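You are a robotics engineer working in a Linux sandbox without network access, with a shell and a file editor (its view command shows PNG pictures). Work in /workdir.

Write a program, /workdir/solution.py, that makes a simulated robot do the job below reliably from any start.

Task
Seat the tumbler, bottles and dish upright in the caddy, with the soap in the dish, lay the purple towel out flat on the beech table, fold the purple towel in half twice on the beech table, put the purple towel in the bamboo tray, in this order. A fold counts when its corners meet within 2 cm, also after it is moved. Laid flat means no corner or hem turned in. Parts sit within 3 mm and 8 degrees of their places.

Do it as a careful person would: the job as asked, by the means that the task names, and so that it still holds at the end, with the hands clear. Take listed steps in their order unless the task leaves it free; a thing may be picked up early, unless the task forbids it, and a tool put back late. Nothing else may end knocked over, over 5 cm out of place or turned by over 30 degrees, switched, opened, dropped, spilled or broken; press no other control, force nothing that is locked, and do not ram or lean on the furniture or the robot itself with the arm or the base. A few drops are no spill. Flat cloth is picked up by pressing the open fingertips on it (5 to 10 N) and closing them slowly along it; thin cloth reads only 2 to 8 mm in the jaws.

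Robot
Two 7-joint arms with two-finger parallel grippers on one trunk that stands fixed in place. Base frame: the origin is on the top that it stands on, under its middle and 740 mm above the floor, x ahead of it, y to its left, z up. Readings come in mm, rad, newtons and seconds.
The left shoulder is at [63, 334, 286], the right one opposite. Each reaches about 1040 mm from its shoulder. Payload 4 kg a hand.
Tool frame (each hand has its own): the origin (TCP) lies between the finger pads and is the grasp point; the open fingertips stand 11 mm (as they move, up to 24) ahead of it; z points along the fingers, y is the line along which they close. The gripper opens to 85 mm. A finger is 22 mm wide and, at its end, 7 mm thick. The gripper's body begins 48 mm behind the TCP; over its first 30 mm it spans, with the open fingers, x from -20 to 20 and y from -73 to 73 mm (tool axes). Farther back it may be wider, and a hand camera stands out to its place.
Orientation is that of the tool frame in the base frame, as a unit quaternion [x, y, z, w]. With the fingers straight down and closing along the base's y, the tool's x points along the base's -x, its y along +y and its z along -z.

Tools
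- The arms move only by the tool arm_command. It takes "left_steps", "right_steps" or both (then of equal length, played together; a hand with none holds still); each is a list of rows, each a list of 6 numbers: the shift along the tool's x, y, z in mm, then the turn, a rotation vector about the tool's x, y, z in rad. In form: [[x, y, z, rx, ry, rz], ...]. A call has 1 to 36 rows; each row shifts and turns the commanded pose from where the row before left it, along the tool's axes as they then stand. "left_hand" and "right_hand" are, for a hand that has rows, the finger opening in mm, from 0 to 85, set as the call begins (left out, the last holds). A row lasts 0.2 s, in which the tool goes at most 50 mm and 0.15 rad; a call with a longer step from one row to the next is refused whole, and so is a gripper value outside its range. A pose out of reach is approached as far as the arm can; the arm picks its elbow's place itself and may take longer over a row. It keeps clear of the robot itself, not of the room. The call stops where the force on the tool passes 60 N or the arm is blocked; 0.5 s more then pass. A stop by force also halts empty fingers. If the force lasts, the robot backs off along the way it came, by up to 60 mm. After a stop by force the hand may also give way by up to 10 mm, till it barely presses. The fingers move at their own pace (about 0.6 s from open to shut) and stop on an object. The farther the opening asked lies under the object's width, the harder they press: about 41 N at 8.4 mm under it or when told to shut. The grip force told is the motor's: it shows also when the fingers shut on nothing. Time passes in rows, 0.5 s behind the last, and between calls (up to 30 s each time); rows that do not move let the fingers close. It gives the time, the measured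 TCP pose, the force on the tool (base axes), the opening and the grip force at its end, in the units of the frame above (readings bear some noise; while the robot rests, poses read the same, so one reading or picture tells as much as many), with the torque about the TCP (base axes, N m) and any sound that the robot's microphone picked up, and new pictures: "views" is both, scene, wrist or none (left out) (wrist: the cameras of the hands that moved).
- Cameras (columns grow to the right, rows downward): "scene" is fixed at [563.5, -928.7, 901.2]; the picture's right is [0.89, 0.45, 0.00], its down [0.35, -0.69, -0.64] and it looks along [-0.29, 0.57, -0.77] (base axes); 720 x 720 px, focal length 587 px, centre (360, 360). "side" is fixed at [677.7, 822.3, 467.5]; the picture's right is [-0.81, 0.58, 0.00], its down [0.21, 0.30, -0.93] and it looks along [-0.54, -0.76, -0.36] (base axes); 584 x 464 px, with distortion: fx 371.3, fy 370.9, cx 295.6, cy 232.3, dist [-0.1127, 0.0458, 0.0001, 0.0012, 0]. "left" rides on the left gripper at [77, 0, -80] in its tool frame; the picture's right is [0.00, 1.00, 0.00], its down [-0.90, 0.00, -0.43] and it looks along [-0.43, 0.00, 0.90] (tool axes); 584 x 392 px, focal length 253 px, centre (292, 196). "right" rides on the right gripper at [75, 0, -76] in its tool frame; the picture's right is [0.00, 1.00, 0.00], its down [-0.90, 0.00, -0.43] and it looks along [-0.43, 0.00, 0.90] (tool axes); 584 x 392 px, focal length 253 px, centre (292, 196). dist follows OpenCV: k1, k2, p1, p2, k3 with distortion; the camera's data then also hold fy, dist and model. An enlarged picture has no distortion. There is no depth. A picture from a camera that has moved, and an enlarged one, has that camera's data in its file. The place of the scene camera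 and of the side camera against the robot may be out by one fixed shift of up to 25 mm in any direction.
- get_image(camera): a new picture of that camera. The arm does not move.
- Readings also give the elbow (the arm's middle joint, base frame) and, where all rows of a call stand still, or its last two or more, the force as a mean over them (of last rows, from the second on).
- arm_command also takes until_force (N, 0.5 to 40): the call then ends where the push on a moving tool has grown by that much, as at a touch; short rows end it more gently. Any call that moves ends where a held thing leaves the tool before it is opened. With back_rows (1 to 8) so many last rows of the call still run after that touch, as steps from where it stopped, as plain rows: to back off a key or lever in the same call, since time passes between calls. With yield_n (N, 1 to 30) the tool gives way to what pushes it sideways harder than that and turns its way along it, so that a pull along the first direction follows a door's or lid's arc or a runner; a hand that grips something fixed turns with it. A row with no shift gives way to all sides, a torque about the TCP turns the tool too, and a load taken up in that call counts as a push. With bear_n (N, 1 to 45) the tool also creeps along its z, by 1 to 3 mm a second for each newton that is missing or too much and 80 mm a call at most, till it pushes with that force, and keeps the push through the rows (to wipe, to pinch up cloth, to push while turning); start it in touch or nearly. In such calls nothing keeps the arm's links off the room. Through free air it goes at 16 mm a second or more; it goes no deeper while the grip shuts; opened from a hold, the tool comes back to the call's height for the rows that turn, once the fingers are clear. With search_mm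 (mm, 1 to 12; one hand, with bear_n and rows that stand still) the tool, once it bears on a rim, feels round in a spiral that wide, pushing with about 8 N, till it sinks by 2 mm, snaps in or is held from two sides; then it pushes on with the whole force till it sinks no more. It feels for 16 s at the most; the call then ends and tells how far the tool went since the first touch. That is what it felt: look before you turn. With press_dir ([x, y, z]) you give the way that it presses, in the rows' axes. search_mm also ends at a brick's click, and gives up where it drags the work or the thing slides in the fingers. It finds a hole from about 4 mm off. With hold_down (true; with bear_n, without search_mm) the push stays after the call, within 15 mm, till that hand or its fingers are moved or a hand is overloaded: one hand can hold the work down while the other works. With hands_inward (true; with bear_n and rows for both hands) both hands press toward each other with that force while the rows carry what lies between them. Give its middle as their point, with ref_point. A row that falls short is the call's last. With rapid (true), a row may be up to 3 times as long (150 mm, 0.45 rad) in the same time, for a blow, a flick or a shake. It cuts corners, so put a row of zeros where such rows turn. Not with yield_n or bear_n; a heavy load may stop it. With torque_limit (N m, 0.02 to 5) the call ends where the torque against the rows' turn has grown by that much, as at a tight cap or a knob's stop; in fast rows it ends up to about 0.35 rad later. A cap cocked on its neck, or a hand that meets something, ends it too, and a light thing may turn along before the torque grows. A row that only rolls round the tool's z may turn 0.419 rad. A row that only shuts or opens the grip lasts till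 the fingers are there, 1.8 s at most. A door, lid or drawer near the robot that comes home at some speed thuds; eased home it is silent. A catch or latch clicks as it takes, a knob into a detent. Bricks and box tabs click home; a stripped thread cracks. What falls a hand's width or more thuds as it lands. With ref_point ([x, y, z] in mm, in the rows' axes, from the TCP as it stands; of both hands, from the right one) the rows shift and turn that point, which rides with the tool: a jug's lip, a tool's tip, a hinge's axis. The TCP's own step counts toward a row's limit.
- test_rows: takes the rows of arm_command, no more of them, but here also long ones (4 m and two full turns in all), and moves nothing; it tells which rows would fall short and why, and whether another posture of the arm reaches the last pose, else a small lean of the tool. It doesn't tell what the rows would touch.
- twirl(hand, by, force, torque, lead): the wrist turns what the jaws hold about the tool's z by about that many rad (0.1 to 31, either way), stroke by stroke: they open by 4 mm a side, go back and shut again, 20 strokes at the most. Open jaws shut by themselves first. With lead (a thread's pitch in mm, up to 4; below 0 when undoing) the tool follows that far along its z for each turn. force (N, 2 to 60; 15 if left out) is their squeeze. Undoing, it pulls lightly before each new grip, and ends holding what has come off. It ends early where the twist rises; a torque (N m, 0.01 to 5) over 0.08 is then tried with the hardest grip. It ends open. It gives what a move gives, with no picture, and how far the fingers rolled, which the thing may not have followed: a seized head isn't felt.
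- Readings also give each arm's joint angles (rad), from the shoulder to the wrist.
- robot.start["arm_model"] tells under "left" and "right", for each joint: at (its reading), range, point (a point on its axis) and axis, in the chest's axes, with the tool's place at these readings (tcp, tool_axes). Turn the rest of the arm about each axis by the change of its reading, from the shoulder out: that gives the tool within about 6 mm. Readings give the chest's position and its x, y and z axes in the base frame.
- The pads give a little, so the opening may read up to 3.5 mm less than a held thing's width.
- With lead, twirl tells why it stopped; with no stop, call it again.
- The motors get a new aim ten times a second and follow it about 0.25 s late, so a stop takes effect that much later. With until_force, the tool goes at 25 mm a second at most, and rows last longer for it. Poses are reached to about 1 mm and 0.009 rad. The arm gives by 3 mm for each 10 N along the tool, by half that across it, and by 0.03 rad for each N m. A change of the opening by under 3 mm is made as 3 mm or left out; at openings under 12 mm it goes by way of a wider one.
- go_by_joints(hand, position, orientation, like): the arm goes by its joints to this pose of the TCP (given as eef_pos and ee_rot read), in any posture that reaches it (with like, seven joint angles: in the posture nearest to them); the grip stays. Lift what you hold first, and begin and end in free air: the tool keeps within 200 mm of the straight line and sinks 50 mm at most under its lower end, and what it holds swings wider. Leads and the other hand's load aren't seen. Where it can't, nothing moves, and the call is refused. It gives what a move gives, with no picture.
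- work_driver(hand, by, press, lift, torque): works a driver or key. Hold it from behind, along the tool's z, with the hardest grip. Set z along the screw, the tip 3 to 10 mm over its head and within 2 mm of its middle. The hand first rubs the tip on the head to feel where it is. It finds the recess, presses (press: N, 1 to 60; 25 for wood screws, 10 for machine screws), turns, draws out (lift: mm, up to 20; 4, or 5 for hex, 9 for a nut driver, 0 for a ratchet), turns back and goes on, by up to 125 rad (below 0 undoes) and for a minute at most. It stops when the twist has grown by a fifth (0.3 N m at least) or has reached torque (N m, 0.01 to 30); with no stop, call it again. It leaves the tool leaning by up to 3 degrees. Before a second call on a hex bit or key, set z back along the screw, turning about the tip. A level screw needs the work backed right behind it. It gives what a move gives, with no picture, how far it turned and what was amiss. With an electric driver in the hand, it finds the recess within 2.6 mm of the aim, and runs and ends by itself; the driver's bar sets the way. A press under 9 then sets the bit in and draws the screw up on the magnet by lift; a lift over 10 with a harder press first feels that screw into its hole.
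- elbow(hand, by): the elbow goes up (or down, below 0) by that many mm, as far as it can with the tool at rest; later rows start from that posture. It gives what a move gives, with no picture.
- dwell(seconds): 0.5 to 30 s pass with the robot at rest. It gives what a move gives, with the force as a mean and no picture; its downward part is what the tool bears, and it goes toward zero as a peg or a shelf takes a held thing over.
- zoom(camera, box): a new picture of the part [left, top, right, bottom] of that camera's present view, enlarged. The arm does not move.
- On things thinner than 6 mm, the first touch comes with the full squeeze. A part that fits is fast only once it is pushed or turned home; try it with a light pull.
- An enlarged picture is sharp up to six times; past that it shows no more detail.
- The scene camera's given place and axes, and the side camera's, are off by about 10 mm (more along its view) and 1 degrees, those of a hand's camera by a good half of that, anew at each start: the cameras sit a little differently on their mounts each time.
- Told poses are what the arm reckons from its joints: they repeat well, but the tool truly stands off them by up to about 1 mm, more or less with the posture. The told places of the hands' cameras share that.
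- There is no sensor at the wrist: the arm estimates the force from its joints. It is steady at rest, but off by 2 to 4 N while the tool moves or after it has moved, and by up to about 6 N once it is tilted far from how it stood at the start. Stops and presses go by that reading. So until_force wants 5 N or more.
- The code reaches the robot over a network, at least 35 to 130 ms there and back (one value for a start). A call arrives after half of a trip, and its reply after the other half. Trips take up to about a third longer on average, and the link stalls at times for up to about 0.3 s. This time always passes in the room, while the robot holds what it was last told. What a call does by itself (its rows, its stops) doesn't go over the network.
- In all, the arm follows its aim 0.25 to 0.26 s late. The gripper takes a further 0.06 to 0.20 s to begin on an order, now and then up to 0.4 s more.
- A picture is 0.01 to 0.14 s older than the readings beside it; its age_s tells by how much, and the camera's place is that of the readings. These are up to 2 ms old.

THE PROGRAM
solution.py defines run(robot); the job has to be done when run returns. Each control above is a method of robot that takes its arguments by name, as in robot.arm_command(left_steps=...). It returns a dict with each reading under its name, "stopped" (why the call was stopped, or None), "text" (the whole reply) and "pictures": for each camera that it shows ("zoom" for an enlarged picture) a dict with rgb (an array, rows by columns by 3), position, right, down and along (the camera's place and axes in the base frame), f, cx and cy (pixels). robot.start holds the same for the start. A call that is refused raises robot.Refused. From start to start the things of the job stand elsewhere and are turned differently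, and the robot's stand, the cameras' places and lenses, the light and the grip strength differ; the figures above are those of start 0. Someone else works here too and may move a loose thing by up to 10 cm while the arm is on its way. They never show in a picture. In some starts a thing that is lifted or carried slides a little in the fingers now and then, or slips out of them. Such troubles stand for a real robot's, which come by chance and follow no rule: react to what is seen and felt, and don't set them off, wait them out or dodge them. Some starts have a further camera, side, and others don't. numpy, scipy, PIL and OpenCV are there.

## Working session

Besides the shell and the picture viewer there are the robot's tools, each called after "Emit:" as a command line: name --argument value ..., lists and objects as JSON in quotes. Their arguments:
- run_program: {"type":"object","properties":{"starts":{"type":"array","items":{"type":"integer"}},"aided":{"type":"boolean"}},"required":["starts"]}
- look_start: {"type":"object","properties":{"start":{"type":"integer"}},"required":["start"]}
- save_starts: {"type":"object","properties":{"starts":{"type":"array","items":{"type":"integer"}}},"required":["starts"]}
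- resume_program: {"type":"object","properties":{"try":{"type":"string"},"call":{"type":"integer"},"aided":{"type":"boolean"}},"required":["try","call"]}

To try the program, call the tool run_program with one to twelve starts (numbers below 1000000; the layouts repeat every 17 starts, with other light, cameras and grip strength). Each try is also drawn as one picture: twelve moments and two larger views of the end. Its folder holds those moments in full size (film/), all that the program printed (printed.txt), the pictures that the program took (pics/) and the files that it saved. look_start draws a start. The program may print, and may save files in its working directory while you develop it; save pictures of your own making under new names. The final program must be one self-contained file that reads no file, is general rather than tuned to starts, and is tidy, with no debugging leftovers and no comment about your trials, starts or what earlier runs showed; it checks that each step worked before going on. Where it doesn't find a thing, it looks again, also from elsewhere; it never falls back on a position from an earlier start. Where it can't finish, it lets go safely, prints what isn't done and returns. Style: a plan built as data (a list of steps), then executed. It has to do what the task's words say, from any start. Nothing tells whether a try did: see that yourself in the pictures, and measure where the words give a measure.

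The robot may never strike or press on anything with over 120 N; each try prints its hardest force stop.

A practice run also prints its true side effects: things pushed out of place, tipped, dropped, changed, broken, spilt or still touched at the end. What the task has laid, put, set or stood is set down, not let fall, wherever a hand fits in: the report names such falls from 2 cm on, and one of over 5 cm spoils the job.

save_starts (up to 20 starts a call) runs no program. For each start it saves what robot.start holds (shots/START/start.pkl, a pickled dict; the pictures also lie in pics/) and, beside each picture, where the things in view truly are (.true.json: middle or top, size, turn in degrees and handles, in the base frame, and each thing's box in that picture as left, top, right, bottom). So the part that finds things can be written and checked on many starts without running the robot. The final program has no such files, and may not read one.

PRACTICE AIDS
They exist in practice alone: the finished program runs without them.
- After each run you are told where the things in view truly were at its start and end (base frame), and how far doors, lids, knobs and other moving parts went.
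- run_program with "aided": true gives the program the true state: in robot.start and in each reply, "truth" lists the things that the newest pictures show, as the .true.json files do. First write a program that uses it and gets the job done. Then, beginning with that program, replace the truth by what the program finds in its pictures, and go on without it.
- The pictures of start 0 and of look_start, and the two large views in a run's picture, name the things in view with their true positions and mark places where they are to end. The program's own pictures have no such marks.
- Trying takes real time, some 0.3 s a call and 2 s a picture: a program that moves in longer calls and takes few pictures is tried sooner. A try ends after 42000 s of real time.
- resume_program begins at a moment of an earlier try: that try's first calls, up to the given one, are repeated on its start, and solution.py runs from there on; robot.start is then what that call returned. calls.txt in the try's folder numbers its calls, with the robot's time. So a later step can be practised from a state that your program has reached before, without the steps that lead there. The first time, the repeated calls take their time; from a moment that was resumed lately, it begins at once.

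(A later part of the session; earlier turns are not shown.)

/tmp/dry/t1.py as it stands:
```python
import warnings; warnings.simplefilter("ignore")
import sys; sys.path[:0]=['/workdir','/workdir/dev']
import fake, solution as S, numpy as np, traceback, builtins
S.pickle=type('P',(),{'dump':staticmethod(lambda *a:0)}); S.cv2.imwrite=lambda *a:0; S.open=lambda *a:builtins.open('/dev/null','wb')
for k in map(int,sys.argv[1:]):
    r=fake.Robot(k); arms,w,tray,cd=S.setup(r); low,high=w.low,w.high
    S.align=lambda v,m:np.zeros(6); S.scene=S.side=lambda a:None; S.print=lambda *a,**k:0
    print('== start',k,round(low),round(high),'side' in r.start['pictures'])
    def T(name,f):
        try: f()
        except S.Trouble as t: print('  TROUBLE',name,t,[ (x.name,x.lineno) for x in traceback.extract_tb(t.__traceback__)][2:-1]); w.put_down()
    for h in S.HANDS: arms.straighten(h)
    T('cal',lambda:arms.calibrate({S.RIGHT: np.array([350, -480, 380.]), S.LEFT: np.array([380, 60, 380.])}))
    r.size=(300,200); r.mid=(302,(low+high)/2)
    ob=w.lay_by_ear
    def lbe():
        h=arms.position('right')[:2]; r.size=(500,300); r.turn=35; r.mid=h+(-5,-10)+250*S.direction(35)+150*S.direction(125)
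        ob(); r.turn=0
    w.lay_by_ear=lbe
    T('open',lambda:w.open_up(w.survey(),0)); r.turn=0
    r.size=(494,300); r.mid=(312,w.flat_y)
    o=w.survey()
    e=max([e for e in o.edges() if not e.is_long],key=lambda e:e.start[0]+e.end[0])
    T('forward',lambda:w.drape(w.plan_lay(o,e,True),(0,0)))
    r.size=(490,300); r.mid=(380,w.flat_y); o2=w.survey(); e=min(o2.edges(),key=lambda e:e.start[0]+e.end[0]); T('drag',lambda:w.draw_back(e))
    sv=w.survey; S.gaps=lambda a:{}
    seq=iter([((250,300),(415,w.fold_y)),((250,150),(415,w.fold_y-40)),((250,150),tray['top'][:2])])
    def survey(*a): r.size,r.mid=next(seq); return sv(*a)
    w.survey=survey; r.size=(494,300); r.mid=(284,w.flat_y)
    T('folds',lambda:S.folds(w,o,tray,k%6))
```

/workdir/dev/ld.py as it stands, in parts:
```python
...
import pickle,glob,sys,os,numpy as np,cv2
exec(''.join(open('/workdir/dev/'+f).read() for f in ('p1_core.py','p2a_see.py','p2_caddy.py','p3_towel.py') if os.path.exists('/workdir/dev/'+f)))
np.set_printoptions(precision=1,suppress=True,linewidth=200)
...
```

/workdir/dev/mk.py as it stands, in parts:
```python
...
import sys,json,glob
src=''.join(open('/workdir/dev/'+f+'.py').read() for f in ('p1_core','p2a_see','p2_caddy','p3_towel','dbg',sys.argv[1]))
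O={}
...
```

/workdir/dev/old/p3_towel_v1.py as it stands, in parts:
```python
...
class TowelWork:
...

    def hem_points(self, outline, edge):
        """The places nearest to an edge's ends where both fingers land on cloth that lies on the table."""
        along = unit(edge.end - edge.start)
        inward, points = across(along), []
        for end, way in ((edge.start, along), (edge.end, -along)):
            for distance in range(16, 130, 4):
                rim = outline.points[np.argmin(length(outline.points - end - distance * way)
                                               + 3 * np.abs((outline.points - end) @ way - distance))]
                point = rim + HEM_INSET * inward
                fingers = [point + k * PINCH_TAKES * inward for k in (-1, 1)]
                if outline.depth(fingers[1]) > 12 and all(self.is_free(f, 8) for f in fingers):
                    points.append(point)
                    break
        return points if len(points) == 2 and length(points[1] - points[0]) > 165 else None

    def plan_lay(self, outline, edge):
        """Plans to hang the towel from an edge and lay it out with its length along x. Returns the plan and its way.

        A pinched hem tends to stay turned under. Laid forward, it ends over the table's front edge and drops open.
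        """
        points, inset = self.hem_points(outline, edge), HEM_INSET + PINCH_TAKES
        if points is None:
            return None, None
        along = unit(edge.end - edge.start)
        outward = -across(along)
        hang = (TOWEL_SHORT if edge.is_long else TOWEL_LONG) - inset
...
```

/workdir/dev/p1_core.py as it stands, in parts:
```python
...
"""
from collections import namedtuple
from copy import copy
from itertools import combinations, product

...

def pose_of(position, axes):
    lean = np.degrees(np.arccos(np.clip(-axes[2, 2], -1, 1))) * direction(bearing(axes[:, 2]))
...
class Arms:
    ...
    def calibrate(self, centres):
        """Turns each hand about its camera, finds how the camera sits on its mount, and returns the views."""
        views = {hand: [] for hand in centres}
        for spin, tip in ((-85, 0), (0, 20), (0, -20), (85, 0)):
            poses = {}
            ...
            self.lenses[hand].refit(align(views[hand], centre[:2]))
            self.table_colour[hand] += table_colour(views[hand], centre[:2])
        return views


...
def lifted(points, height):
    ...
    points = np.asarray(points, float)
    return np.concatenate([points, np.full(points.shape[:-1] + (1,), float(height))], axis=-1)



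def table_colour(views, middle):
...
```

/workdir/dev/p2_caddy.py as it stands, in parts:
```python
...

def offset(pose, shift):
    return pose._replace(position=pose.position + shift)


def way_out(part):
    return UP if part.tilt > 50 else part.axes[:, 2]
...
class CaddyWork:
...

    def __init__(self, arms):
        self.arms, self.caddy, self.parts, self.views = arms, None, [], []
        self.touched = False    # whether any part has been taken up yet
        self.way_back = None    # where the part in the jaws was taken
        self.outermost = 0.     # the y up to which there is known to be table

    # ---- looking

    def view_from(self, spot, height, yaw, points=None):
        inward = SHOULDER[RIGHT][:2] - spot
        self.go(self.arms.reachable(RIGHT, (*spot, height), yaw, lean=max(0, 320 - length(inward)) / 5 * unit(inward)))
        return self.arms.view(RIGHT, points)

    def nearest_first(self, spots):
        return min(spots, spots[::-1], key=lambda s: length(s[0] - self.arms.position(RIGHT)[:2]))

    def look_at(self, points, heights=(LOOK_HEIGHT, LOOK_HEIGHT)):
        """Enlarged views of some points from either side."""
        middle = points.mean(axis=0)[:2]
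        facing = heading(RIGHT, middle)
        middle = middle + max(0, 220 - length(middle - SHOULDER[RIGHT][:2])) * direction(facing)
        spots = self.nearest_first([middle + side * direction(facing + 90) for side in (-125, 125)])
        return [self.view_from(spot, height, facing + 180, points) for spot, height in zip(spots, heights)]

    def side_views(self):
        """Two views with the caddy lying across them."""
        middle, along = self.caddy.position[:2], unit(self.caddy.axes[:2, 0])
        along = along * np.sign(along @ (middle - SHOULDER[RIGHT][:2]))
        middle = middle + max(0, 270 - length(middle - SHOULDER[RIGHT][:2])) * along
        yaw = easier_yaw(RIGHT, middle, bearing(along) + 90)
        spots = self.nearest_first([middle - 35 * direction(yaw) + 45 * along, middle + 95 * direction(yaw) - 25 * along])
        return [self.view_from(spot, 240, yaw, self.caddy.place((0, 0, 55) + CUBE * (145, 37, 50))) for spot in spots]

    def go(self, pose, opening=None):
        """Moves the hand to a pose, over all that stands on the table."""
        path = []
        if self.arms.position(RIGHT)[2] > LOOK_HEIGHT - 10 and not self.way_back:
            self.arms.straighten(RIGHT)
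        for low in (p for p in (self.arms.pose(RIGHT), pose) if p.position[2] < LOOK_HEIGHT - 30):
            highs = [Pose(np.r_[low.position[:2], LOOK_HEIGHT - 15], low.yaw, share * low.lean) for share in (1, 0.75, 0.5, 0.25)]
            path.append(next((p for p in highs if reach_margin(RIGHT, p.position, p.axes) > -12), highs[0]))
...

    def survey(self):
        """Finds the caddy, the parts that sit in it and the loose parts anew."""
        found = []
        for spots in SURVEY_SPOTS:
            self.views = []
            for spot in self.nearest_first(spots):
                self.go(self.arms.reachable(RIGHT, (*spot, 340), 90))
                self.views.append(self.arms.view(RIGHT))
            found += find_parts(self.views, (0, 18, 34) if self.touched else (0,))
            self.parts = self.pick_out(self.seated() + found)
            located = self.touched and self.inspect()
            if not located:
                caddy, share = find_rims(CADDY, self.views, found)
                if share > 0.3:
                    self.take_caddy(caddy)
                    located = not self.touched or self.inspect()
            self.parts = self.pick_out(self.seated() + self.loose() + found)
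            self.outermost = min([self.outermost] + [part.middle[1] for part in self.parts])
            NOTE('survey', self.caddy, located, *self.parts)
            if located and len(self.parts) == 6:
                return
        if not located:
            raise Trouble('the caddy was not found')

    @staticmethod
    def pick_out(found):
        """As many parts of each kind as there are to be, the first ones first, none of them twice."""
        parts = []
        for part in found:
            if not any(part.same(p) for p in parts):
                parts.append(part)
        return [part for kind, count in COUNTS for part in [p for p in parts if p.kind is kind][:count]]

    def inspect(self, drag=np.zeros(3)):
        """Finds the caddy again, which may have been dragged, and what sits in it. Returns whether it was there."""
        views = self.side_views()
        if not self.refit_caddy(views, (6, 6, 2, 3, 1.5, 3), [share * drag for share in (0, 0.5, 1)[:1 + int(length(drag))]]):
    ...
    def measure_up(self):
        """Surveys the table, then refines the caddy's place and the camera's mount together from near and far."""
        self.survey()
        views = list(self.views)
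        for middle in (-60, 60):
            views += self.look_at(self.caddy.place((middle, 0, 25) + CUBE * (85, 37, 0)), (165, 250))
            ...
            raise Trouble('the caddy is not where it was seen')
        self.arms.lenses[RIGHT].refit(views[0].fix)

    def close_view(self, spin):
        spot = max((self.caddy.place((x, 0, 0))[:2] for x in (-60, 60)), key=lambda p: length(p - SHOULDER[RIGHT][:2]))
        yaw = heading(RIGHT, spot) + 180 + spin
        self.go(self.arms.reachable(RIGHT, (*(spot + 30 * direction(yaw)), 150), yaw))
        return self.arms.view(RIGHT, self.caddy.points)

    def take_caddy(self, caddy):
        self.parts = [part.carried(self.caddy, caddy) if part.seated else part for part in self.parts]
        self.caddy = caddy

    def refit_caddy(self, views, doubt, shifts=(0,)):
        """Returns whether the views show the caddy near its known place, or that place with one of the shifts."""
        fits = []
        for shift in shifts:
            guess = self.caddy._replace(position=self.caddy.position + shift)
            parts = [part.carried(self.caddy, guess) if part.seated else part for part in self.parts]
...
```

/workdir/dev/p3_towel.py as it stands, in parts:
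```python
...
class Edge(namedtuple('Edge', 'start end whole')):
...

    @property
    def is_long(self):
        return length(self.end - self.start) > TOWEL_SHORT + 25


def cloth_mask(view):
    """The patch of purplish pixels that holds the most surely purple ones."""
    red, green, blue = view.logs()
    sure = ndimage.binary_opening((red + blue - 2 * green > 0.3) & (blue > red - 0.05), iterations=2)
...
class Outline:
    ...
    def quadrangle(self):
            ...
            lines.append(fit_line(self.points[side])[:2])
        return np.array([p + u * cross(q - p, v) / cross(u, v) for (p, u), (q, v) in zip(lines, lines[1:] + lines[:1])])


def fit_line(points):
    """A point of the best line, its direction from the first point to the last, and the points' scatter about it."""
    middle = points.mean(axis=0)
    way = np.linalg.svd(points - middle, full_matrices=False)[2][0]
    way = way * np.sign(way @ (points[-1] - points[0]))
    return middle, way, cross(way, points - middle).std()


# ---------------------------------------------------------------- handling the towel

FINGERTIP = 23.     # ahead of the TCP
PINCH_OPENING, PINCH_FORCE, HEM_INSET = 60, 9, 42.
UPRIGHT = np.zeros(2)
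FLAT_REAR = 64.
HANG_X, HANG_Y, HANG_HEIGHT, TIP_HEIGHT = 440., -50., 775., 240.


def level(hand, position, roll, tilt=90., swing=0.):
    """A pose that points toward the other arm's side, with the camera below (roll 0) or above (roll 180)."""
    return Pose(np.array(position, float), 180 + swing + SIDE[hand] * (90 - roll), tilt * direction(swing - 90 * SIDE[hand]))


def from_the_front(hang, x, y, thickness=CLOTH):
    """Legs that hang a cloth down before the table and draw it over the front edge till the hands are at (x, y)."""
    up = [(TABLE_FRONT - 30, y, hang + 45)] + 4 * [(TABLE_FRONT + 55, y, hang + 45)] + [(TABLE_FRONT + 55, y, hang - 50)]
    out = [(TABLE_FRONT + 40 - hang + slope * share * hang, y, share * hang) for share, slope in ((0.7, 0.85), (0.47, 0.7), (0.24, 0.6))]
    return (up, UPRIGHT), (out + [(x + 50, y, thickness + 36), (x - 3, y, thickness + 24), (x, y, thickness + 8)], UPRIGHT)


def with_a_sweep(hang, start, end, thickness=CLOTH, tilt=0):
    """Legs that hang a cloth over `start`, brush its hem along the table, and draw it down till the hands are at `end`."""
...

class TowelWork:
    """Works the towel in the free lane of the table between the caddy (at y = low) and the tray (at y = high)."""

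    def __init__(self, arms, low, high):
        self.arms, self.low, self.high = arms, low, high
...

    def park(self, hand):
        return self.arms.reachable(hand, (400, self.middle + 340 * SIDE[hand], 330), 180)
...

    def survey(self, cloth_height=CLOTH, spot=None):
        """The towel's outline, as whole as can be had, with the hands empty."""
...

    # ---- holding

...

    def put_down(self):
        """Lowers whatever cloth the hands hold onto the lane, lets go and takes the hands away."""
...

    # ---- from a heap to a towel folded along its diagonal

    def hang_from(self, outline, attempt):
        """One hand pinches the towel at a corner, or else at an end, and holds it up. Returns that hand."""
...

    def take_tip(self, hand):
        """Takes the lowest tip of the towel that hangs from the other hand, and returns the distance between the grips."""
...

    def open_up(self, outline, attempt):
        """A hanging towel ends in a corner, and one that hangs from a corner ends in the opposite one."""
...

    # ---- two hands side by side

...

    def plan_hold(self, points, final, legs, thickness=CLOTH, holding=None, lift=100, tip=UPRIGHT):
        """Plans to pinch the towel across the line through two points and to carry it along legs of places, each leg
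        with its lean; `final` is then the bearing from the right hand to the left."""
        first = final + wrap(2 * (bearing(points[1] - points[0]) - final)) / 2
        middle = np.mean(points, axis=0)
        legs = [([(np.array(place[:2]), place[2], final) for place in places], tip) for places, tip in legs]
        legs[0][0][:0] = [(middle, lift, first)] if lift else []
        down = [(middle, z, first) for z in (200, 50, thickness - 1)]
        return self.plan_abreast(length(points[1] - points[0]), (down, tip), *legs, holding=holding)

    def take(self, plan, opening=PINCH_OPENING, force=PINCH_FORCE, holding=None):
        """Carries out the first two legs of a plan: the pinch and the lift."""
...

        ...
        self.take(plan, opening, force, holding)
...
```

```bash
cd /workdir; cp dev/p3_towel.py dev/old/p3_x19.py; cp dev/p1_core.py dev/old/p1_x19.py; python3 - <<'E'
exec(open('/workdir/dev/ed.py').read()); edit('p3_towel.py')
rep('''    @property
    def is_long(self):
        return length(self.end - self.start) > TOWEL_SHORT + 25
''','''    @property
    def size(self):
        return length(self.end - self.start)

    @property
    def outward(self):
        return -across(unit(self.end - self.start))
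''')
rep('''        return np.array([p + u * cross(q - p, v) / cross(u, v) for (p, u), (q, v) in zip(lines, lines[1:] + lines[:1])])
''','''        return np.array([p + u * cross(q - p, v) / cross(u, v) for (p, u), (q, v) in zip(lines, lines[1:] + lines[:1])])

    def is_oblong(self, sizes, slack):
        """Whether the outline is a rectangle of these sizes, the first along x, with all its corners out."""
        if not self.seen.all() or np.abs(self.rectangle()[2] - sizes).max() > 40:
            return False
        corners = self.quadrangle()
        sides = np.roll(corners, -1, axis=0) - corners
        strays = np.abs([cross(unit(side), self.points - corner) for side, corner in zip(sides, corners)]).min(axis=0)
        NOTE('oblong', length(sides), np.diff(length(corners[:2] - corners[2:])), strays.max(), np.array([-self.depth(c) for c in corners]))
        return max(np.abs(length(sides) - np.tile(sizes, 2)).max(), strays.max(), *(-self.depth(c) - 2 for c in corners),
                   np.ptp(length(corners[:2] - corners[2:])) / 2.5) < slack


def track(points, shift, outlines):
    """Points of a cloth's rim have slid by about `shift`: returns a function that tells where any point has gone."""
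    middle = points.mean(axis=0)
    shown = [outline.view.clear(outline.view.pixel(lifted(points + shift, outline.height)), 12) for outline in outlines]

    def moved(change, what):
        return middle + shift + change[:2] + (what - middle) @ turn((0, 0, change[2]))[:2, :2].T

    def misses(change):
        depths = [outline.depth(point) for outline, use in zip(outlines, shown) for point in moved(change, points[use])]
        return np.r_[depths, change / (10, 10, 2)]

    def slopes(change):
        return np.column_stack([misses(change + step) - misses(change - step) for step in np.eye(3)]) / 2

    change = least_squares(misses, np.zeros(3), slopes, loss='cauchy', f_scale=3).x
    NOTE('track', change, np.sum(shown, axis=1), np.mean(np.abs(misses(change)) < 3))
    return partial(moved, change)
''')
rep('''UPRIGHT = np.zeros(2)
''','''EDGE_OPENING, EDGE_INSET = 80, 28.
DRAWN, TURNED_UP = 30., 80.     # how far a pinch at an edge draws the cloth in, and how much of it then lies past the grip
HALVED, QUARTERED = (248., 297.), (250., 148.)
TRAY_INSIDE, TRAY_FLOOR = np.array([288., 188.]), 6.
UPRIGHT = np.zeros(2)
''')
cut('def with_a_sweep(','class TowelWork','''def with_a_sweep(hang, start, end):
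    """Legs that hang a cloth over `start`, brush its hem along the table, and draw it down till the hands are at `end`."""
    start, end = np.array(start, float), np.array(end, float)
    way = unit(end - start)
    return ([(*(start + 60 * way), hang + 50), (*start, hang + 35)],
            [(*(start + 100 * way), hang - 35), (*(end - 30 * way), CLOTH + 36), (*(end + 3 * way), CLOTH + 24), (*end, CLOTH + 8)])


''')
cut('def from_the_front(','def with_a_sweep','''def from_the_front(hang, x, y):
    """Legs that hang a cloth down before the table and draw it over the front edge till the hands are at (x, y)."""
    up = [(TABLE_FRONT - 30, y, hang + 45)] + 4 * [(TABLE_FRONT + 55, y, hang + 45)] + [(TABLE_FRONT + 55, y, hang - 50)]
    out = [(TABLE_FRONT + 40 - hang + slope * share * hang, y, share * hang) for share, slope in ((0.7, 0.85), (0.47, 0.7), (0.24, 0.6))]
    return up, out + [(x + 50, y, CLOTH + 36), (x - 3, y, CLOTH + 24), (x, y, CLOTH + 8)]


''')
cut('    def __init__(self, arms, low, high):','    def park(self, hand)','''    def __init__(self, arms):
        self.arms, self.tray = arms, None
        self.low = self.high = self.middle = self.flat_y = self.fold_y = 0.
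        self.spot, self.view = None, None       # where the towel is expected, and its picture if it has lain still since
        self.hangs = self.lays = 0              # how often it has been hung up, and laid out since then
        self.slack = 0.                         # added to what the checks allow, as the tries go by

    # ---- looking

    def mark_out(self, caddy):
        """Finds the tray and the lane, and has the hands keep off the caddy from now on."""
        self.low = caddy.place(CUBE * caddy.kind.size / 2)[:, 1].max()
        self.arms.move({RIGHT: self.arms.reachable(RIGHT, (400, self.low - 100, 330), 180)})
        self.arms.obstacles = np.vstack([TRUNK_SHAPE] + [balls(*caddy.place([(-110, 0, z), (110, 0, z)]), 42) for z in (14, 64)])
        self.find_tray()
        self.spot = (330, self.flat_y)

    def find_tray(self):
        """Looks for the tray where it was last seen, then from further places."""
        arms, views = self.arms, []
        first = self.tray.position[:2] if self.tray else np.array([390., 250.])
        for shifts in (((0, 70), (0, -40)), ((-60, 230), (40, -170))):
            for shift in shifts:
                arms.move({LEFT: arms.reachable(LEFT, (*(first + shift), 340), 270)}, openings={LEFT: WIDE_OPEN}, rest=1)
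                views.append(arms.view(LEFT))
            tray, share = find_rims(TRAY, views)
            NOTE('tray', tray.position, bearing(tray.axes[:, 0]), share)
            if share > 0.5:
                break
        else:
            raise Trouble('the tray was not found')
        self.tray = Thing(TRAY, tray.position * (1, 1, 0), turn((0, 0, wrap(2 * bearing(tray.axes[:, 0])) / 2)))
        self.high = self.tray.points[:, 1].min() - 3
        self.middle = (self.low + self.high) / 2
        self.flat_y = float(np.clip(-60., self.low + 180, self.high - 165))
        self.fold_y = float(np.clip(-50., self.low + 230, self.high - 192))

    def has_lane(self):
        return self.tray is not None and self.high - self.low > TOWEL_SHORT + 40

''')
cut('    def survey(self, cloth_height','    # ---- holding','''    def survey(self):
        """The view that shows most of the towel, taken with the hands empty."""
        arms, spot, outlines = self.arms, self.spot, []
        spares = [(430, self.high), (430, self.low), (200, self.middle), (330, self.middle)]
        for yaw, height in ((270, 370), (180, 420), (270, 440), (180, 440), (270, 440)):
            hand = LEFT if spot[1] > self.high - 100 else RIGHT
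            arms.move({hand: arms.reachable(hand, (*(spot - 20 * direction(yaw)), height), yaw), OTHER[hand]: self.park(OTHER[hand])},
                      openings={hand: WIDE_OPEN})
            try:
                outlines.append(Outline(arms.view(hand)))
            except Trouble:
                spares.append(spares.pop(0))
                spot = spares[-1]
                continue
            if outlines[-1].seen.all() or len(outlines) == 3:
                break
            spot = np.clip(outlines[-1].middle, (220, self.low), (480, self.high + 100))
        if not outlines:
            raise Trouble('the towel was not found')
        return max(outlines, key=lambda outline: (outline.seen.all(), outline.area)).view

    def outline(self, height=CLOTH):
        self.view = self.view or self.survey()
        return Outline(self.view, height)

    def expect(self, x, y):
        """Notes that the towel is about to be moved to there."""
        self.spot, self.view = (x, y), None

    def is_free(self, point, margin):
        return self.low + margin < point[1] < self.high - margin and 60 + margin < point[0] < TABLE_FRONT - margin

    def within_tray(self, points, margin):
        return np.all(np.abs((points - self.tray.position[:2]) @ self.tray.axes[:2, :2]) < TRAY_INSIDE / 2 - margin)

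''')
cut('    def put_down(self):','    # ---- from a heap','''    def withdraw(self, hands):
        """Opens and parks some hands one by one; a hand that is hemmed in waits for the other."""
        arms = self.arms
        for hand in 2 * sorted(hands, key=lambda h: -arms.position(h)[2]):
            with suppress(Trouble):
                arms.move({hand: offset(arms.pose(hand), max(0, 200 - arms.position(hand)[2]) * UP)}, openings={hand: WIDE_OPEN})
                arms.move({hand: self.park(hand)})

    def put_down(self):
        """Lowers whatever cloth the hands hold onto the lane, lets go and takes the hands away."""
        arms, self.view = self.arms, None
        holding = [hand for hand in HANDS if self.holds(hand)]
        if holding and max(arms.position(hand)[2] for hand in holding) > 90:
            self.withdraw(set(HANDS) - set(holding))
            aside = min(130, length(arms.position(LEFT) - arms.position(RIGHT)) / 2) * (len(holding) - 1)
            self.expect(370, self.middle)
            with suppress(Trouble):
                arms.move({hand: [arms.reachable(hand, (370, self.middle + aside * SIDE[hand], z), 180 + 90 * SIDE[hand] * (aside > 0))
                                  for z in (420, 70)] for hand in holding}, step=35)
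        if holding:
            arms.grip({hand: 60 for hand in holding})
        self.withdraw(HANDS)

''')
cut('    def hang_from(self, outline, attempt):','    def take_tip','''    def hang_from(self, outline):
        """One hand pinches the towel at one end, another at each try, and holds it up. Returns that hand."""
        arms = self.arms
        spots = {index: outline.points[index] + 40 * outline.inward(index) for index in range(0, len(outline.points), 3)}
        free = [index for index, spot in spots.items() if self.is_free(spot, 40) or self.within_tray(spot, 48)]
        if not free:
            raise Trouble('no part of the towel lies free')
        index = max(free, key=lambda i: outline.points[i] @ direction(137 * (self.hangs - 1)))
        hand = LEFT if length(spots[index] - SHOULDER[LEFT][:2]) < 690 else RIGHT
        yaw = easier_yaw(hand, spots[index], bearing(outline.inward(index)))
        floor = TRAY_FLOOR * self.within_tray(spots[index], 0)
        self.park_both()
        self.pinch({hand: [arms.reachable(hand, (*spots[index], z + floor), yaw, direction(yaw), ahead=FINGERTIP)
                           for z in (180, 60, 12)]})
        self.carry({hand: [arms.at_height(hand, 330), level(hand, (HANG_X, HANG_Y, HANG_HEIGHT), 180)]}, rest=4)
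        return hand

''')
cut('    def open_up(self, outline, attempt):','    # ---- two hands side','''    def open_up(self, outline):
        """A hanging towel ends in a corner, and one that hangs from a corner ends in the opposite one."""
        self.hangs, self.lays = self.hangs + 1, 0
        hand = OTHER[self.hang_from(outline)]
        distance = self.take_tip(hand)
        for _ in range(5):
            self.hand_over(hand, distance)
            hand = OTHER[hand]
            distance = self.take_tip(hand)
            if distance > 495 and hand == LEFT:
                self.lay_diagonal(distance)
                return self.lay_by_ear()
        raise Trouble('no two opposite corners were caught')

''')
cut('    def plan_hold(self,','    def take(self','''    def plan_hold(self, points, final, legs, thickness=CLOTH, holding=None, lift=100, tip=UPRIGHT):
        """Plans to pinch the towel across the line through two points and to carry it along legs of places;
        `final` is then the bearing from the right hand to the left."""
        first = final + wrap(2 * (bearing(points[1] - points[0]) - final)) / 2
        middle = np.mean(points, axis=0)
        legs = [([(np.array(place[:2]), place[2], final) for place in places], UPRIGHT) for places in legs]
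        legs[0][0][:0] = [(middle, lift, first)] if lift else []
        down = [(middle, z, first) for z in (200, 50, thickness - 1)]
        return self.plan_abreast(length(points[1] - points[0]), (down, tip), *legs, holding=holding)

''')
cut('    def drape(self,','    # ---- laying flat','''    def drape(self, plan, follow, holding=None):
        self.take(plan, holding=holding)
        self.carry(plan[2], step=30)
        self.release(HANDS, PINCH_OPENING + 10, follow)

''')
cut('    def hem_points(self,','    def draw_back','''    def hem_points(self, outline, edge):
        """The places nearest to an edge's ends where both fingers land on cloth that lies on the table."""
        along, inward, points = unit(edge.end - edge.start), -edge.outward, []
        for end, way in ((edge.start, along), (edge.end, -along)):
            for distance in range(16, 130, 4):
                rim = outline.points[np.argmin(length(outline.points - end - distance * way)
                                               + 3 * np.abs((outline.points - end) @ way - distance))]
                point = rim + HEM_INSET * inward
                fingers = [point + k * PINCH_OPENING / 2 * inward for k in (-1, 1)]
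                if outline.depth(fingers[1]) > 12 and all(self.is_free(f, 0) for f in fingers):
                    points.append(point)
                    break
        return points if len(points) == 2 and length(points[1] - points[0]) > 165 else None

    def plan_lay(self, outline, edge):
        """Plans to hang the towel from a short edge and lay it out along x, with that hem hanging over the table's front."""
        points = self.hem_points(outline, edge)
        if points is None:
            return None
        along = unit(edge.end - edge.start)
        y = self.flat_y + np.sign(along[1]) * ((np.mean(points, axis=0) - (edge.start + edge.end) / 2) @ along)
        hang = TOWEL_LONG - HEM_INSET - PINCH_OPENING / 2
        return self.plan_hold(points, 90, with_a_sweep(hang, (115, max(y, -80)), (TABLE_FRONT + 20, y)))

''')
s=open(F).read(); i=s.index('    @staticmethod\n    def is_flat'); open(F,'w').write(s[:i]+'''    def spread(self):
        """Brings the towel a stage nearer to lying flat, by the means that suits how it lies."""
        outline = self.outline()
        edges = [edge for edge in outline.edges() if edge.size < TOWEL_SHORT + 25 and outline.area > 90000]
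        NOTE('edges', *[(e.start.round().tolist(), e.end.round().tolist(), e.whole) for e in edges])
        self.expect(330, self.flat_y)
        self.slack += 0.2
        for edge in edges:
            if (edge.whole and edge.outward[0] < -0.9 and edge.start[0] + edge.end[0] > 2 * (FLAT_REAR + 20)
                    and outline.points[:, 0].max() > TABLE_FRONT + 5):
                return self.draw_back(edge)
        for edge in sorted(edges, key=lambda e: -2 * e.whole - e.size / 1000 - 1.2 * e.outward[0]):
            plan = self.lays < 2 and self.plan_lay(outline, edge)
            if plan:
                self.lays += 1
                return self.drape(plan, (30, 0))
        return self.open_up(outline)

    def is_flat(self):
        outline = self.outline()
        return (outline.is_oblong((TOWEL_LONG, TOWEL_SHORT - 3), 7 + self.slack)
                and outline.points[:, 0].max() < TABLE_FRONT + 12)

    # ---- folding

    def fold_lengthwise(self):
        """Lifts the towel by its middle, so that it hangs doubled, and lays it down with the fold at the rear."""
        corners, hang = self.outline().quadrangle(), TOWEL_LONG / 2 - PINCH_OPENING / 2
        right, left = (corners[0] + corners[1]) / 2, (corners[2] + corners[3]) / 2
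        line = unit(left - right)
        points = np.array([right + 16 * line, left - 16 * line]) - 3 * across(line)     # the upper half comes out longer
        self.expect(400, self.fold_y)
        self.drape(self.plan_hold(points, 90, from_the_front(hang, 320, self.fold_y), lift=hang + 35), (-25, 0))

    def is_halved(self):
        outline = self.outline(2 * CLOTH)
        return outline.is_oblong(HALVED, 10 + self.slack) and outline.points[:, 1].max() < self.high - 28

    def fold_across(self):
        """Carries the left edge over onto the right one, by where that lies once the pinch has drawn it in."""
        arms, outline = self.arms, self.outline(2 * CLOTH)
        corners = outline.quadrangle()
        far, near = corners[[0, 1]], corners[[3, 2]]
        way, line = unit(np.mean(far - near, axis=0)), unit(far[1] - far[0])
        insets = np.outer((28, -16), line)      # the left hand works at the rear
        points, goals = near + insets + EDGE_INSET * way, far + insets - TURNED_UP * way
        start, end = points.mean(axis=0), goals.mean(axis=0) - DRAWN * way
        crease, radius = (start + end) / 2, length(end - start) / 2
        arc = [(*(crease - share * radius * np.cos(angle) * way), share * radius * np.sin(angle) + rise)
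               for angle, share, rise in zip(np.radians([30, 60, 90, 120, 150, 180]), (0.96, 0.92, 0.9, 0.93, 0.97, 1),
                                             np.linspace(16, 34, 6))]
        plan = self.plan_hold(points, bearing(-line), (arc[:3], arc[3:]), 2 * CLOTH, lift=0, tip=5 * way)
        self.expect(*(end + 30 * way))
        self.take(plan, EDGE_OPENING, PINCH_FORCE + 1)
        rim = outline.points[((outline.points - far[1]) @ way > -45) & ((outline.points - far[0]) @ line > 15)]
        moved = track(rim[::3], -DRAWN * way, [Outline(arms.view(hand), 2 * CLOTH) for hand in HANDS])
        shifts = lifted(moved(goals) - goals + DRAWN * way, 0)
        NOTE('far', *moved(far), 'shifts', *shifts)
        self.carry({hand: [offset(pose, shift) for pose in plan[2][hand]] for hand, shift in zip(HANDS, shifts)}, step=20)
        self.brush_open(way)

    def brush_open(self, way):
        """Lets go of the hem that the pinch has turned up, and turns it down like a page with the shut fingers."""
        arms = self.arms
        arms.grip({hand: PARTING for hand in HANDS}, rows=2)
        poses = arms.poses()

        def stroke(*stations):
            return {hand: [pose._replace(position=np.r_[pose.position[:2] + ahead * way, z + FINGERTIP + BULGE * (hand == LEFT)])
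                           for ahead, z in stations] for hand, pose in poses.items()}
        arms.move(stroke((0, 70), (-40, 70)), step=25)
        LOOK(arms)
        arms.grip({hand: 0 for hand in HANDS})
        arms.move(stroke(*STROKE), step=10)
        LOOK(arms)
        self.rise(HANDS)

    def is_quartered(self):
        return self.outline(3 * CLOTH).is_oblong(QUARTERED, 10 + self.slack)

    # ---- into the tray

    def put_in(self):
        """Pinches the folded towel along its last fold, and draws it down into the tray with its hems trailing."""
        arms, (middle, along, sizes) = self.arms, self.outline(4 * CLOTH).rectangle()
        self.park_both()
        self.find_tray()
        centre, axis, aside = self.tray.position[:2], self.tray.axes[:2, 0], self.tray.axes[:2, 1]
        points = middle + (sizes[1] / 2 - 55) * across(along) + np.outer((-85, 85), along)
        legs = [[(*(centre + y * aside), z) for y, z in leg] for leg in ([(-62, 105)], [(-62, 78), (-47, 58), (-22, 36), (-12, 24)])]
        plans = (self.plan_hold(points, bearing(sign * axis), legs, 4 * CLOTH + 2) for sign in (1, -1))
        plan = next(filter(None, plans), None)
        self.take(plan, EDGE_OPENING, PINCH_FORCE + 3)
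        self.expect(*centre)
        self.carry(plan[2], step=10)
        for opening, shift in ((0, 0), (40, 11), (62, 11), (EDGE_OPENING, 9)):
            arms.move({hand: offset(arms.pose(hand), (*(shift * aside), 0)) for hand in HANDS}, step=6, rest=2,
                      openings={hand: opening for hand in HANDS}, bear_n=6)
        self.rise(HANDS)

    def is_in_tray(self):
        outline = self.outline(TRAY_FLOOR + 3 * CLOTH)
        NOTE('in tray', *outline.rectangle(), outline.area)
        return self.within_tray(outline.points, -4) and np.abs(outline.rectangle()[2] - QUARTERED).max() < 25 + self.slack


PARTING, BULGE, STROKE = 60, 4, ((-40, 24), (-5, 24), (25, 31), (50, 34), (85, 30))
def LOOK(arms): pass
''')
edit('p1_core.py')
rep('''from collections import namedtuple
from copy import copy
''','''from collections import Counter, namedtuple
from contextlib import suppress
from copy import copy
from functools import partial
''')
rep('''        """Turns each hand about its camera, finds how the camera sits on its mount, and returns the views."""
        views = {hand: [] for hand in centres}
''','''        """Turns each hand about its camera, and finds from the views how the camera sits on its mount."""
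        views = {hand: [] for hand in centres}
        for hand in centres:
            self.straighten(hand)
''')
rep('''            self.table_colour[hand] += table_colour(views[hand], centre[:2])
        return views
''','''            self.table_colour[hand] = table_colour(views[hand], centre[:2])

    def is_calibrated(self):
        return all(0 < length(lens.fix[:3]) < 40 and length(lens.fix[3:]) < 4 for lens in self.lenses.values())

    def lift_clear(self):
        for hand in HANDS:
            with suppress(Trouble):
                self.move({hand: offset(self.pose(hand), max(0, 300 - self.position(hand)[2]) * UP)})
''')
rep('''def pose_of(position, axes):''','''def offset(pose, shift):
    return pose._replace(position=pose.position + shift)


def pose_of(position, axes):''')
rep('''    return np.concatenate([points, np.full(points.shape[:-1] + (1,), float(height))], axis=-1)


''','''    return np.concatenate([points, np.full(points.shape[:-1] + (1,), float(height))], axis=-1)

''')
edit('p2_caddy.py')
rep('''def offset(pose, shift):
    return pose._replace(position=pose.position + shift)


''','')
rep('''        """Surveys the table, then refines the caddy's place and the camera's mount together from near and far."""
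        self.survey()
''','''        """Surveys the table, then refines the caddy's place and the camera's mount together from near and far."""
        self.arms.move({LEFT: self.arms.reachable(LEFT, (400, 300, 330), 180)})
        self.survey()
''')
rep('''        self.arms.lenses[RIGHT].refit(views[0].fix)
''','''        self.arms.lenses[RIGHT].refit(views[0].fix)
        self.measured = True

    def is_measured(self):
        return self.measured and len(self.parts) == 6

    def has_seated(self, count):
        return len(self.seated()) >= count and not self.way_back

    def look_over(self):
        """Looks whether all the parts still sit in the caddy; once one is known not to, seats it again."""
        self.arms.obstacles = TRUNK_SHAPE
        if not self.has_seated(6):
            self.seat_next()
        elif not self.inspect():
            raise Trouble('the caddy is not where it was')
''')
rep('''        self.touched = False    #''','''        self.measured = False   # whether the caddy's place is known closely
        self.touched = False    #''')
open('/workdir/dev/p4_plan.py','w').write('''

# ---------------------------------------------------------------- the plan

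# A step of the job. `is_done` checks its result, and `recover` frees the hands after trouble. A step that
# `builds_on` the one before needs that one's result to hold when it is tried again.
Step = namedtuple('Step', 'name act is_done recover tries builds_on', defaults=[False])
CALIBRATION_SPOTS = {RIGHT: np.array([350., -480., 380.]), LEFT: np.array([380., 60., 380.])}


def make_plan(arms):
    caddy, towel = CaddyWork(arms), TowelWork(arms)
    return [
        Step('calibrate the hand cameras', partial(arms.calibrate, CALIBRATION_SPOTS), arms.is_calibrated, arms.lift_clear, 3),
        Step('find the caddy and its parts', caddy.measure_up, caddy.is_measured, arms.lift_clear, 3),
        *[Step(f'seat part {count} of 6 in the caddy', caddy.seat_next, partial(caddy.has_seated, count), caddy.recover, 6)
          for count in range(1, 7)],
        Step('find the tray', lambda: towel.mark_out(caddy.caddy), towel.has_lane, arms.lift_clear, 3),
        Step('lay the towel out flat', towel.spread, towel.is_flat, towel.put_down, 30),
        Step('fold the towel in half', towel.fold_lengthwise, towel.is_halved, towel.put_down, 8, builds_on=True),
        Step('fold the towel in half again', towel.fold_across, towel.is_quartered, towel.put_down, 8, builds_on=True),
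        Step('put the towel in the tray', towel.put_in, towel.is_in_tray, towel.put_down, 6, builds_on=True),
        Step('free the view of the caddy', towel.park_both, towel.is_parked, arms.lift_clear, 3),
        Step('see that the parts still sit in the caddy', caddy.look_over, partial(caddy.has_seated, 6), caddy.recover, 4),
        Step('take the hands clear', towel.park_both, towel.is_parked, arms.lift_clear, 3)]


def succeeds(step, action):
    """Whether an action, or a check, of a step goes through without trouble and without saying no."""
    try:
        return action() not in (False,)
    except (Trouble, ArithmeticError, LookupError, ValueError, cv2.error) as trouble:
        print(f'{step.name}: {trouble}')
        NOTE('TROUBLE', trouble)
        return False


def execute(plan):
    """Carries out the steps, each till its check holds. Returns those that could not be done."""
    index, tries = 0, Counter()
    while index < len(plan) and tries[index] < plan[index].tries:
        step = plan[index]
        tries[index] += 1
        if not succeeds(step, step.act):
            succeeds(step, step.recover)
        if succeeds(step, step.is_done):
            index += 1
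            continue
        while plan[index].builds_on and not succeeds(plan[index - 1], plan[index - 1].is_done):
            index -= 1
    return plan[index:]


def run(robot):
    arms = Arms(robot)
    undone = execute(make_plan(arms))
    if undone:
        arms.lift_clear()
        print('Not done: ' + '; '.join(step.name for step in undone) + '.')
    else:
        print('The job is done.')
''')
edit('p3_towel.py')
rep('''    def survey(self):
        """The view that''','''    def is_parked(self):
        return all(length(self.arms.position(hand) - self.park(hand).position) < 30 for hand in HANDS)

    def survey(self):
        """The view that''')
E
sed -n '/def lay_by_ear/,/def open_up/p' dev/p3_towel.py
```

```text
    def lay_by_ear(self):
        """The right hand holds a corner of the doubled towel: the left takes the next one, and they lay the towel out."""
        arms, held = self.arms, self.arms.position(RIGHT)[:2]
        arms.move({LEFT: arms.reachable(LEFT, (*(held + (-90, 270)), 260), 270)}, openings={LEFT: WIDE_OPEN})
        ears = [corner for corner in Outline(arms.view(LEFT)).corners(70, 110)
                if 140 < length(corner.point - held) < TOWEL_SHORT + 10 and self.is_free(corner.point, 40)]
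        if not ears:
            raise Trouble('no corner lies next to the held one')
        ear = min(ears, key=lambda corner: corner.point[0])
        along, inward = sorted(ear.sides, key=lambda side: side @ (ear.point - held))
        point = ear.point + 16 * along + HEM_INSET * inward
        hang = TOWEL_LONG - 50
        plan = self.plan_hold([point, point + 250 * along], 82, from_the_front(hang, FLAT_REAR + 45, self.flat_y), holding=RIGHT)
        for leg, hand in product((plan or [])[1:], HANDS):     # the pinch lies farther down the towel than the other grip
            leg[hand] = [offset(pose, -20 * SIDE[hand] * min(pose.position[2] / hang, 1) * UP) for pose in leg[hand]]
        self.drape(plan, (-10, 0), holding=RIGHT)

    def open_up(self, outline):
```

```bash
cd /workdir; python3 - <<'E'
exec(open('/workdir/dev/ed.py').read()); edit('p4_plan.py')
cut('def succeeds(','def run(robot)','''def holds(step):
    try:
        return step.is_done()
    except SETBACKS as trouble:
        print(f'Check of "{step.name}": {trouble}')
        return False


def execute(plan):
    """Carries out the steps, each till its check holds. Returns those that could not be done."""
    index, tries = 0, Counter()
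    while index < len(plan) and tries[index] < plan[index].tries:
        step = plan[index]
        tries[index] += 1
        try:
            step.act()
        except SETBACKS as trouble:
            print(f'Step "{step.name}": {trouble}')
            NOTE('TROUBLE', trouble)
            with suppress(*SETBACKS):
                step.recover()
        if holds(step):
            index += 1
            continue
        while plan[index].builds_on and not holds(plan[index - 1]):
            index -= 1
    return plan[index:]


''')
rep('''CALIBRATION_SPOTS =''','''SETBACKS = (Trouble, ArithmeticError, LookupError, ValueError, cv2.error)     # the others come of useless pictures
CALIBRATION_SPOTS =''')
edit('mk.py'); rep("'p3_towel','dbg'","'p3_towel','p4_plan','dbg'")
edit('ld.py'); rep("'p3_towel.py')","'p3_towel.py','p4_plan.py')")
open('/workdir/dev/x20.py','w').write('''
def NOTE(*a):
    log('   #', *a)
    if a[0] == 'TROUBLE' and not isinstance(a[1], Trouble): log(traceback.format_exc())
def scene(arms): arms.call('get_image', camera='scene')
def side(arms):
    try: arms.call('get_image', camera='side')
    except Trouble: pass
def LOOK(arms): side(arms)
_carry = TowelWork.carry
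def carry(self, paths, **k):
    _carry(self, paths, **k)
    if {'fold_across', 'put_in'} & set(callers()) and 'take' not in callers(): side(self.arms)
TowelWork.carry = carry
_tt = TowelWork.take_tip
def take_tip(self, hand):
    d = _tt(self, hand); log('TIP', hand, round(d)); return d
TowelWork.take_tip = take_tip
def named(name):
    f = getattr(TowelWork, name)
    def g(self, *a, **k):
        if callers()[-1] == 'spread': print(name, end=' ')
        return f(self, *a, **k)
    setattr(TowelWork, name, g)
for n in ('open_up', 'drape', 'draw_back'): named(n)
def gaps(arms):
    c = np.array(own(arms)[0], float); d = lambda i, j: int(round(length(c[i, :2] - c[j, :2])))
    return [d(0, 1), d(2, 3), max(d(0, 2), d(0, 3), d(1, 2), d(1, 3))]
def setup(robot):
    arms = Arms(robot); w = TowelWork(arms); cd = truth(arms, 'caddy')[0]
    return arms, w, Thing(CADDY, np.r_[cd['centre'][:2], 6.], turn((0, 0, cd['yaw'] + 90)))
ORDER = {}
def flatten(w, limit):
    for attempt in range(8):
        if w.arms.state['time'] > limit and w.outline().area < 90000: return False
        try: w.spread()
        except Trouble as t:
            log('TROUBLE', t); print('trouble', str(t)[:50], end=' '); scene(w.arms); w.put_down()
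        flat = w.is_flat(); log('RECT', flat, w.outline().rectangle(), int(w.outline().area), own(w.arms))
        if flat: return True
        if w.arms.state['time'] > limit + 130: return False
def folds(w):
    arms = w.arms
    for name, act, check in (('FOLD1', w.fold_lengthwise, w.is_halved), ('FOLD2', w.fold_across, w.is_quartered), ('TRAY', w.put_in, w.is_in_tray)):
        act(); ok = check(); g = gaps(arms); log(name, ok, own(arms), g); print(name, ok, g, end='; ')
        if max(g[:2]) > 40 or name == 'FOLD2' and g[2] > 45: return
        if name != 'FOLD1': closeup(w)
def closeup(w):
    arms = w.arms; q = w.outline(12).quadrangle()[1]; hand = LEFT if q[1] > 50 else RIGHT
    arms.move({hand: arms.reachable(hand, (*(q + (-30, 20)), 170), 135)}); arms.view(hand, np.r_[q, 10] + CUBE * (55, 55, 10))
def run(robot):
    arms, w, caddy = setup(robot); k = ORDER.get(tuple(int(x) for x in caddy.position[:2]), 0)
    try:
        arms.calibrate(CALIBRATION_SPOTS); w.mark_out(caddy); log('K', k, w.low, w.high, arms.is_calibrated())
        log('FIX', {h: l.fix.tolist() for h, l in arms.lenses.items()}, {h: c.tolist() for h, c in arms.table_colour.items()})
        if not flatten(w, 110): print('not flat'); return
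        print('flat at', round(arms.state['time']), own(arms)[1])
        folds(w)
    except Exception as t:
        log('TROUBLE', traceback.format_exc()); print('failed', str(t)[:80]); scene(arms)
''')
open('/tmp/dry/t1.py','w').write('''import warnings; warnings.simplefilter("ignore")
import sys; sys.path[:0]=['/workdir','/workdir/dev']
import fake, solution as S, numpy as np, traceback, builtins
S.pickle=type('P',(),{'dump':staticmethod(lambda *a:0)}); S.cv2.imwrite=lambda *a:0; S.open=lambda *a:builtins.open('/dev/null','wb')
fake.Robot.zoom=lambda s,camera,box: dict(s.st,pictures={'zoom':s.get_image(camera)['pictures'][camera]})
for k in map(int,sys.argv[1:]):
    r=fake.Robot(k); arms,w,cd=S.setup(r); t=[x for x in r.start['truth'] if x['name']=='towel tray'][0]
    S.find_rims=lambda *a:(S.Thing(S.TRAY,np.r_[t['top'][:2],0],S.turn((0,0,t['yaw']+90))),1)
    S.align=lambda v,m:np.zeros(6); S.scene=S.side=lambda a:None; S.print=lambda *a,**k:0
    def T(name,f):
        try: return f()
        except S.Trouble as t: print('  TROUBLE',name,t,[ (x.name,x.lineno) for x in traceback.extract_tb(t.__traceback__)][2:-1]); w.put_down()
    T('cal',lambda:arms.calibrate(S.CALIBRATION_SPOTS)); T('mark',lambda:w.mark_out(cd)); low,high=w.low,w.high
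    print('== start',k,round(low),round(high),round(w.flat_y),round(w.fold_y))
    def put(size,mid,turn=0): r.size,r.mid,r.turn=size,mid,turn; w.expect(*mid)
    put((300,200),(302,(low+high)/2-50))
    ob=w.lay_by_ear
    def lbe():
        h=arms.position('right')[:2]; r.size=(500,300); r.turn=35; r.mid=h+(-5,-10)+250*S.direction(35)+150*S.direction(125)
        ob(); r.turn=0
    w.lay_by_ear=lbe
    T('open',w.spread)
    put((494,300),(312,w.flat_y)); T('forward',w.spread)
    put((490,300),(380,w.flat_y)); T('drag',w.spread)
    put((497,297),(312,w.flat_y)); assert w.is_flat(); T('fold1',w.fold_lengthwise)
    put((250,297),(420,w.fold_y)); assert w.is_halved(); T('fold2',w.fold_across)
    for a in (0,12,-12):
        put((250,150),(420,w.fold_y-50),a); assert w.is_quartered(); T('close',lambda:S.closeup(w)); T(f'put{a}',w.put_in)
    put((250,150),t['top'][:2],t['yaw']-90); assert w.is_in_tray(); T('close',lambda:S.closeup(w))
    T('out',lambda:w.hang_from(w.outline())); T('down',w.put_down); T('park',w.park_both); assert w.is_parked()
''')
E
python3 dev/mk.py x20; cd /tmp/dry; (timeout 570 python3 t1.py 0 2 4 6 8 10 12 14 16 > a.txt 2>&1 &  timeout 570 python3 t1.py 1 3 5 7 9 11 13 15 > b.txt 2>&1; wait); cut -c1-230 a.txt b.txt | head -70
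```

```text
== start 0 -287 146 -60 -50
== start 2 -329 151 -60 -50
== start 4 -423 60 -105 -132
  ELBOW right (-131, [114.0, -214.0, 484.0]) ['drape', 'take']
== start 6 -349 151 -60 -50
== start 8 -425 97 -68 -95
== start 10 -310 156 -60 -50
== start 12 -335 163 -60 -50
== start 14 -318 147 -60 -50
== start 16 -324 150 -60 -50
== start 1 -328 151 -60 -50
== start 3 -284 152 -60 -50
== start 5 -339 163 -60 -50
== start 7 -374 157 -60 -50
== start 9 -348 177 -60 -50
== start 11 -266 184 -60 -36
== start 13 -378 186 -60 -50
== start 15 -364 157 -60 -50
```

```bash
cd /workdir
python3 dev/mk.py x20 0 3 11 4 8 1
```

```text
(no output)
```

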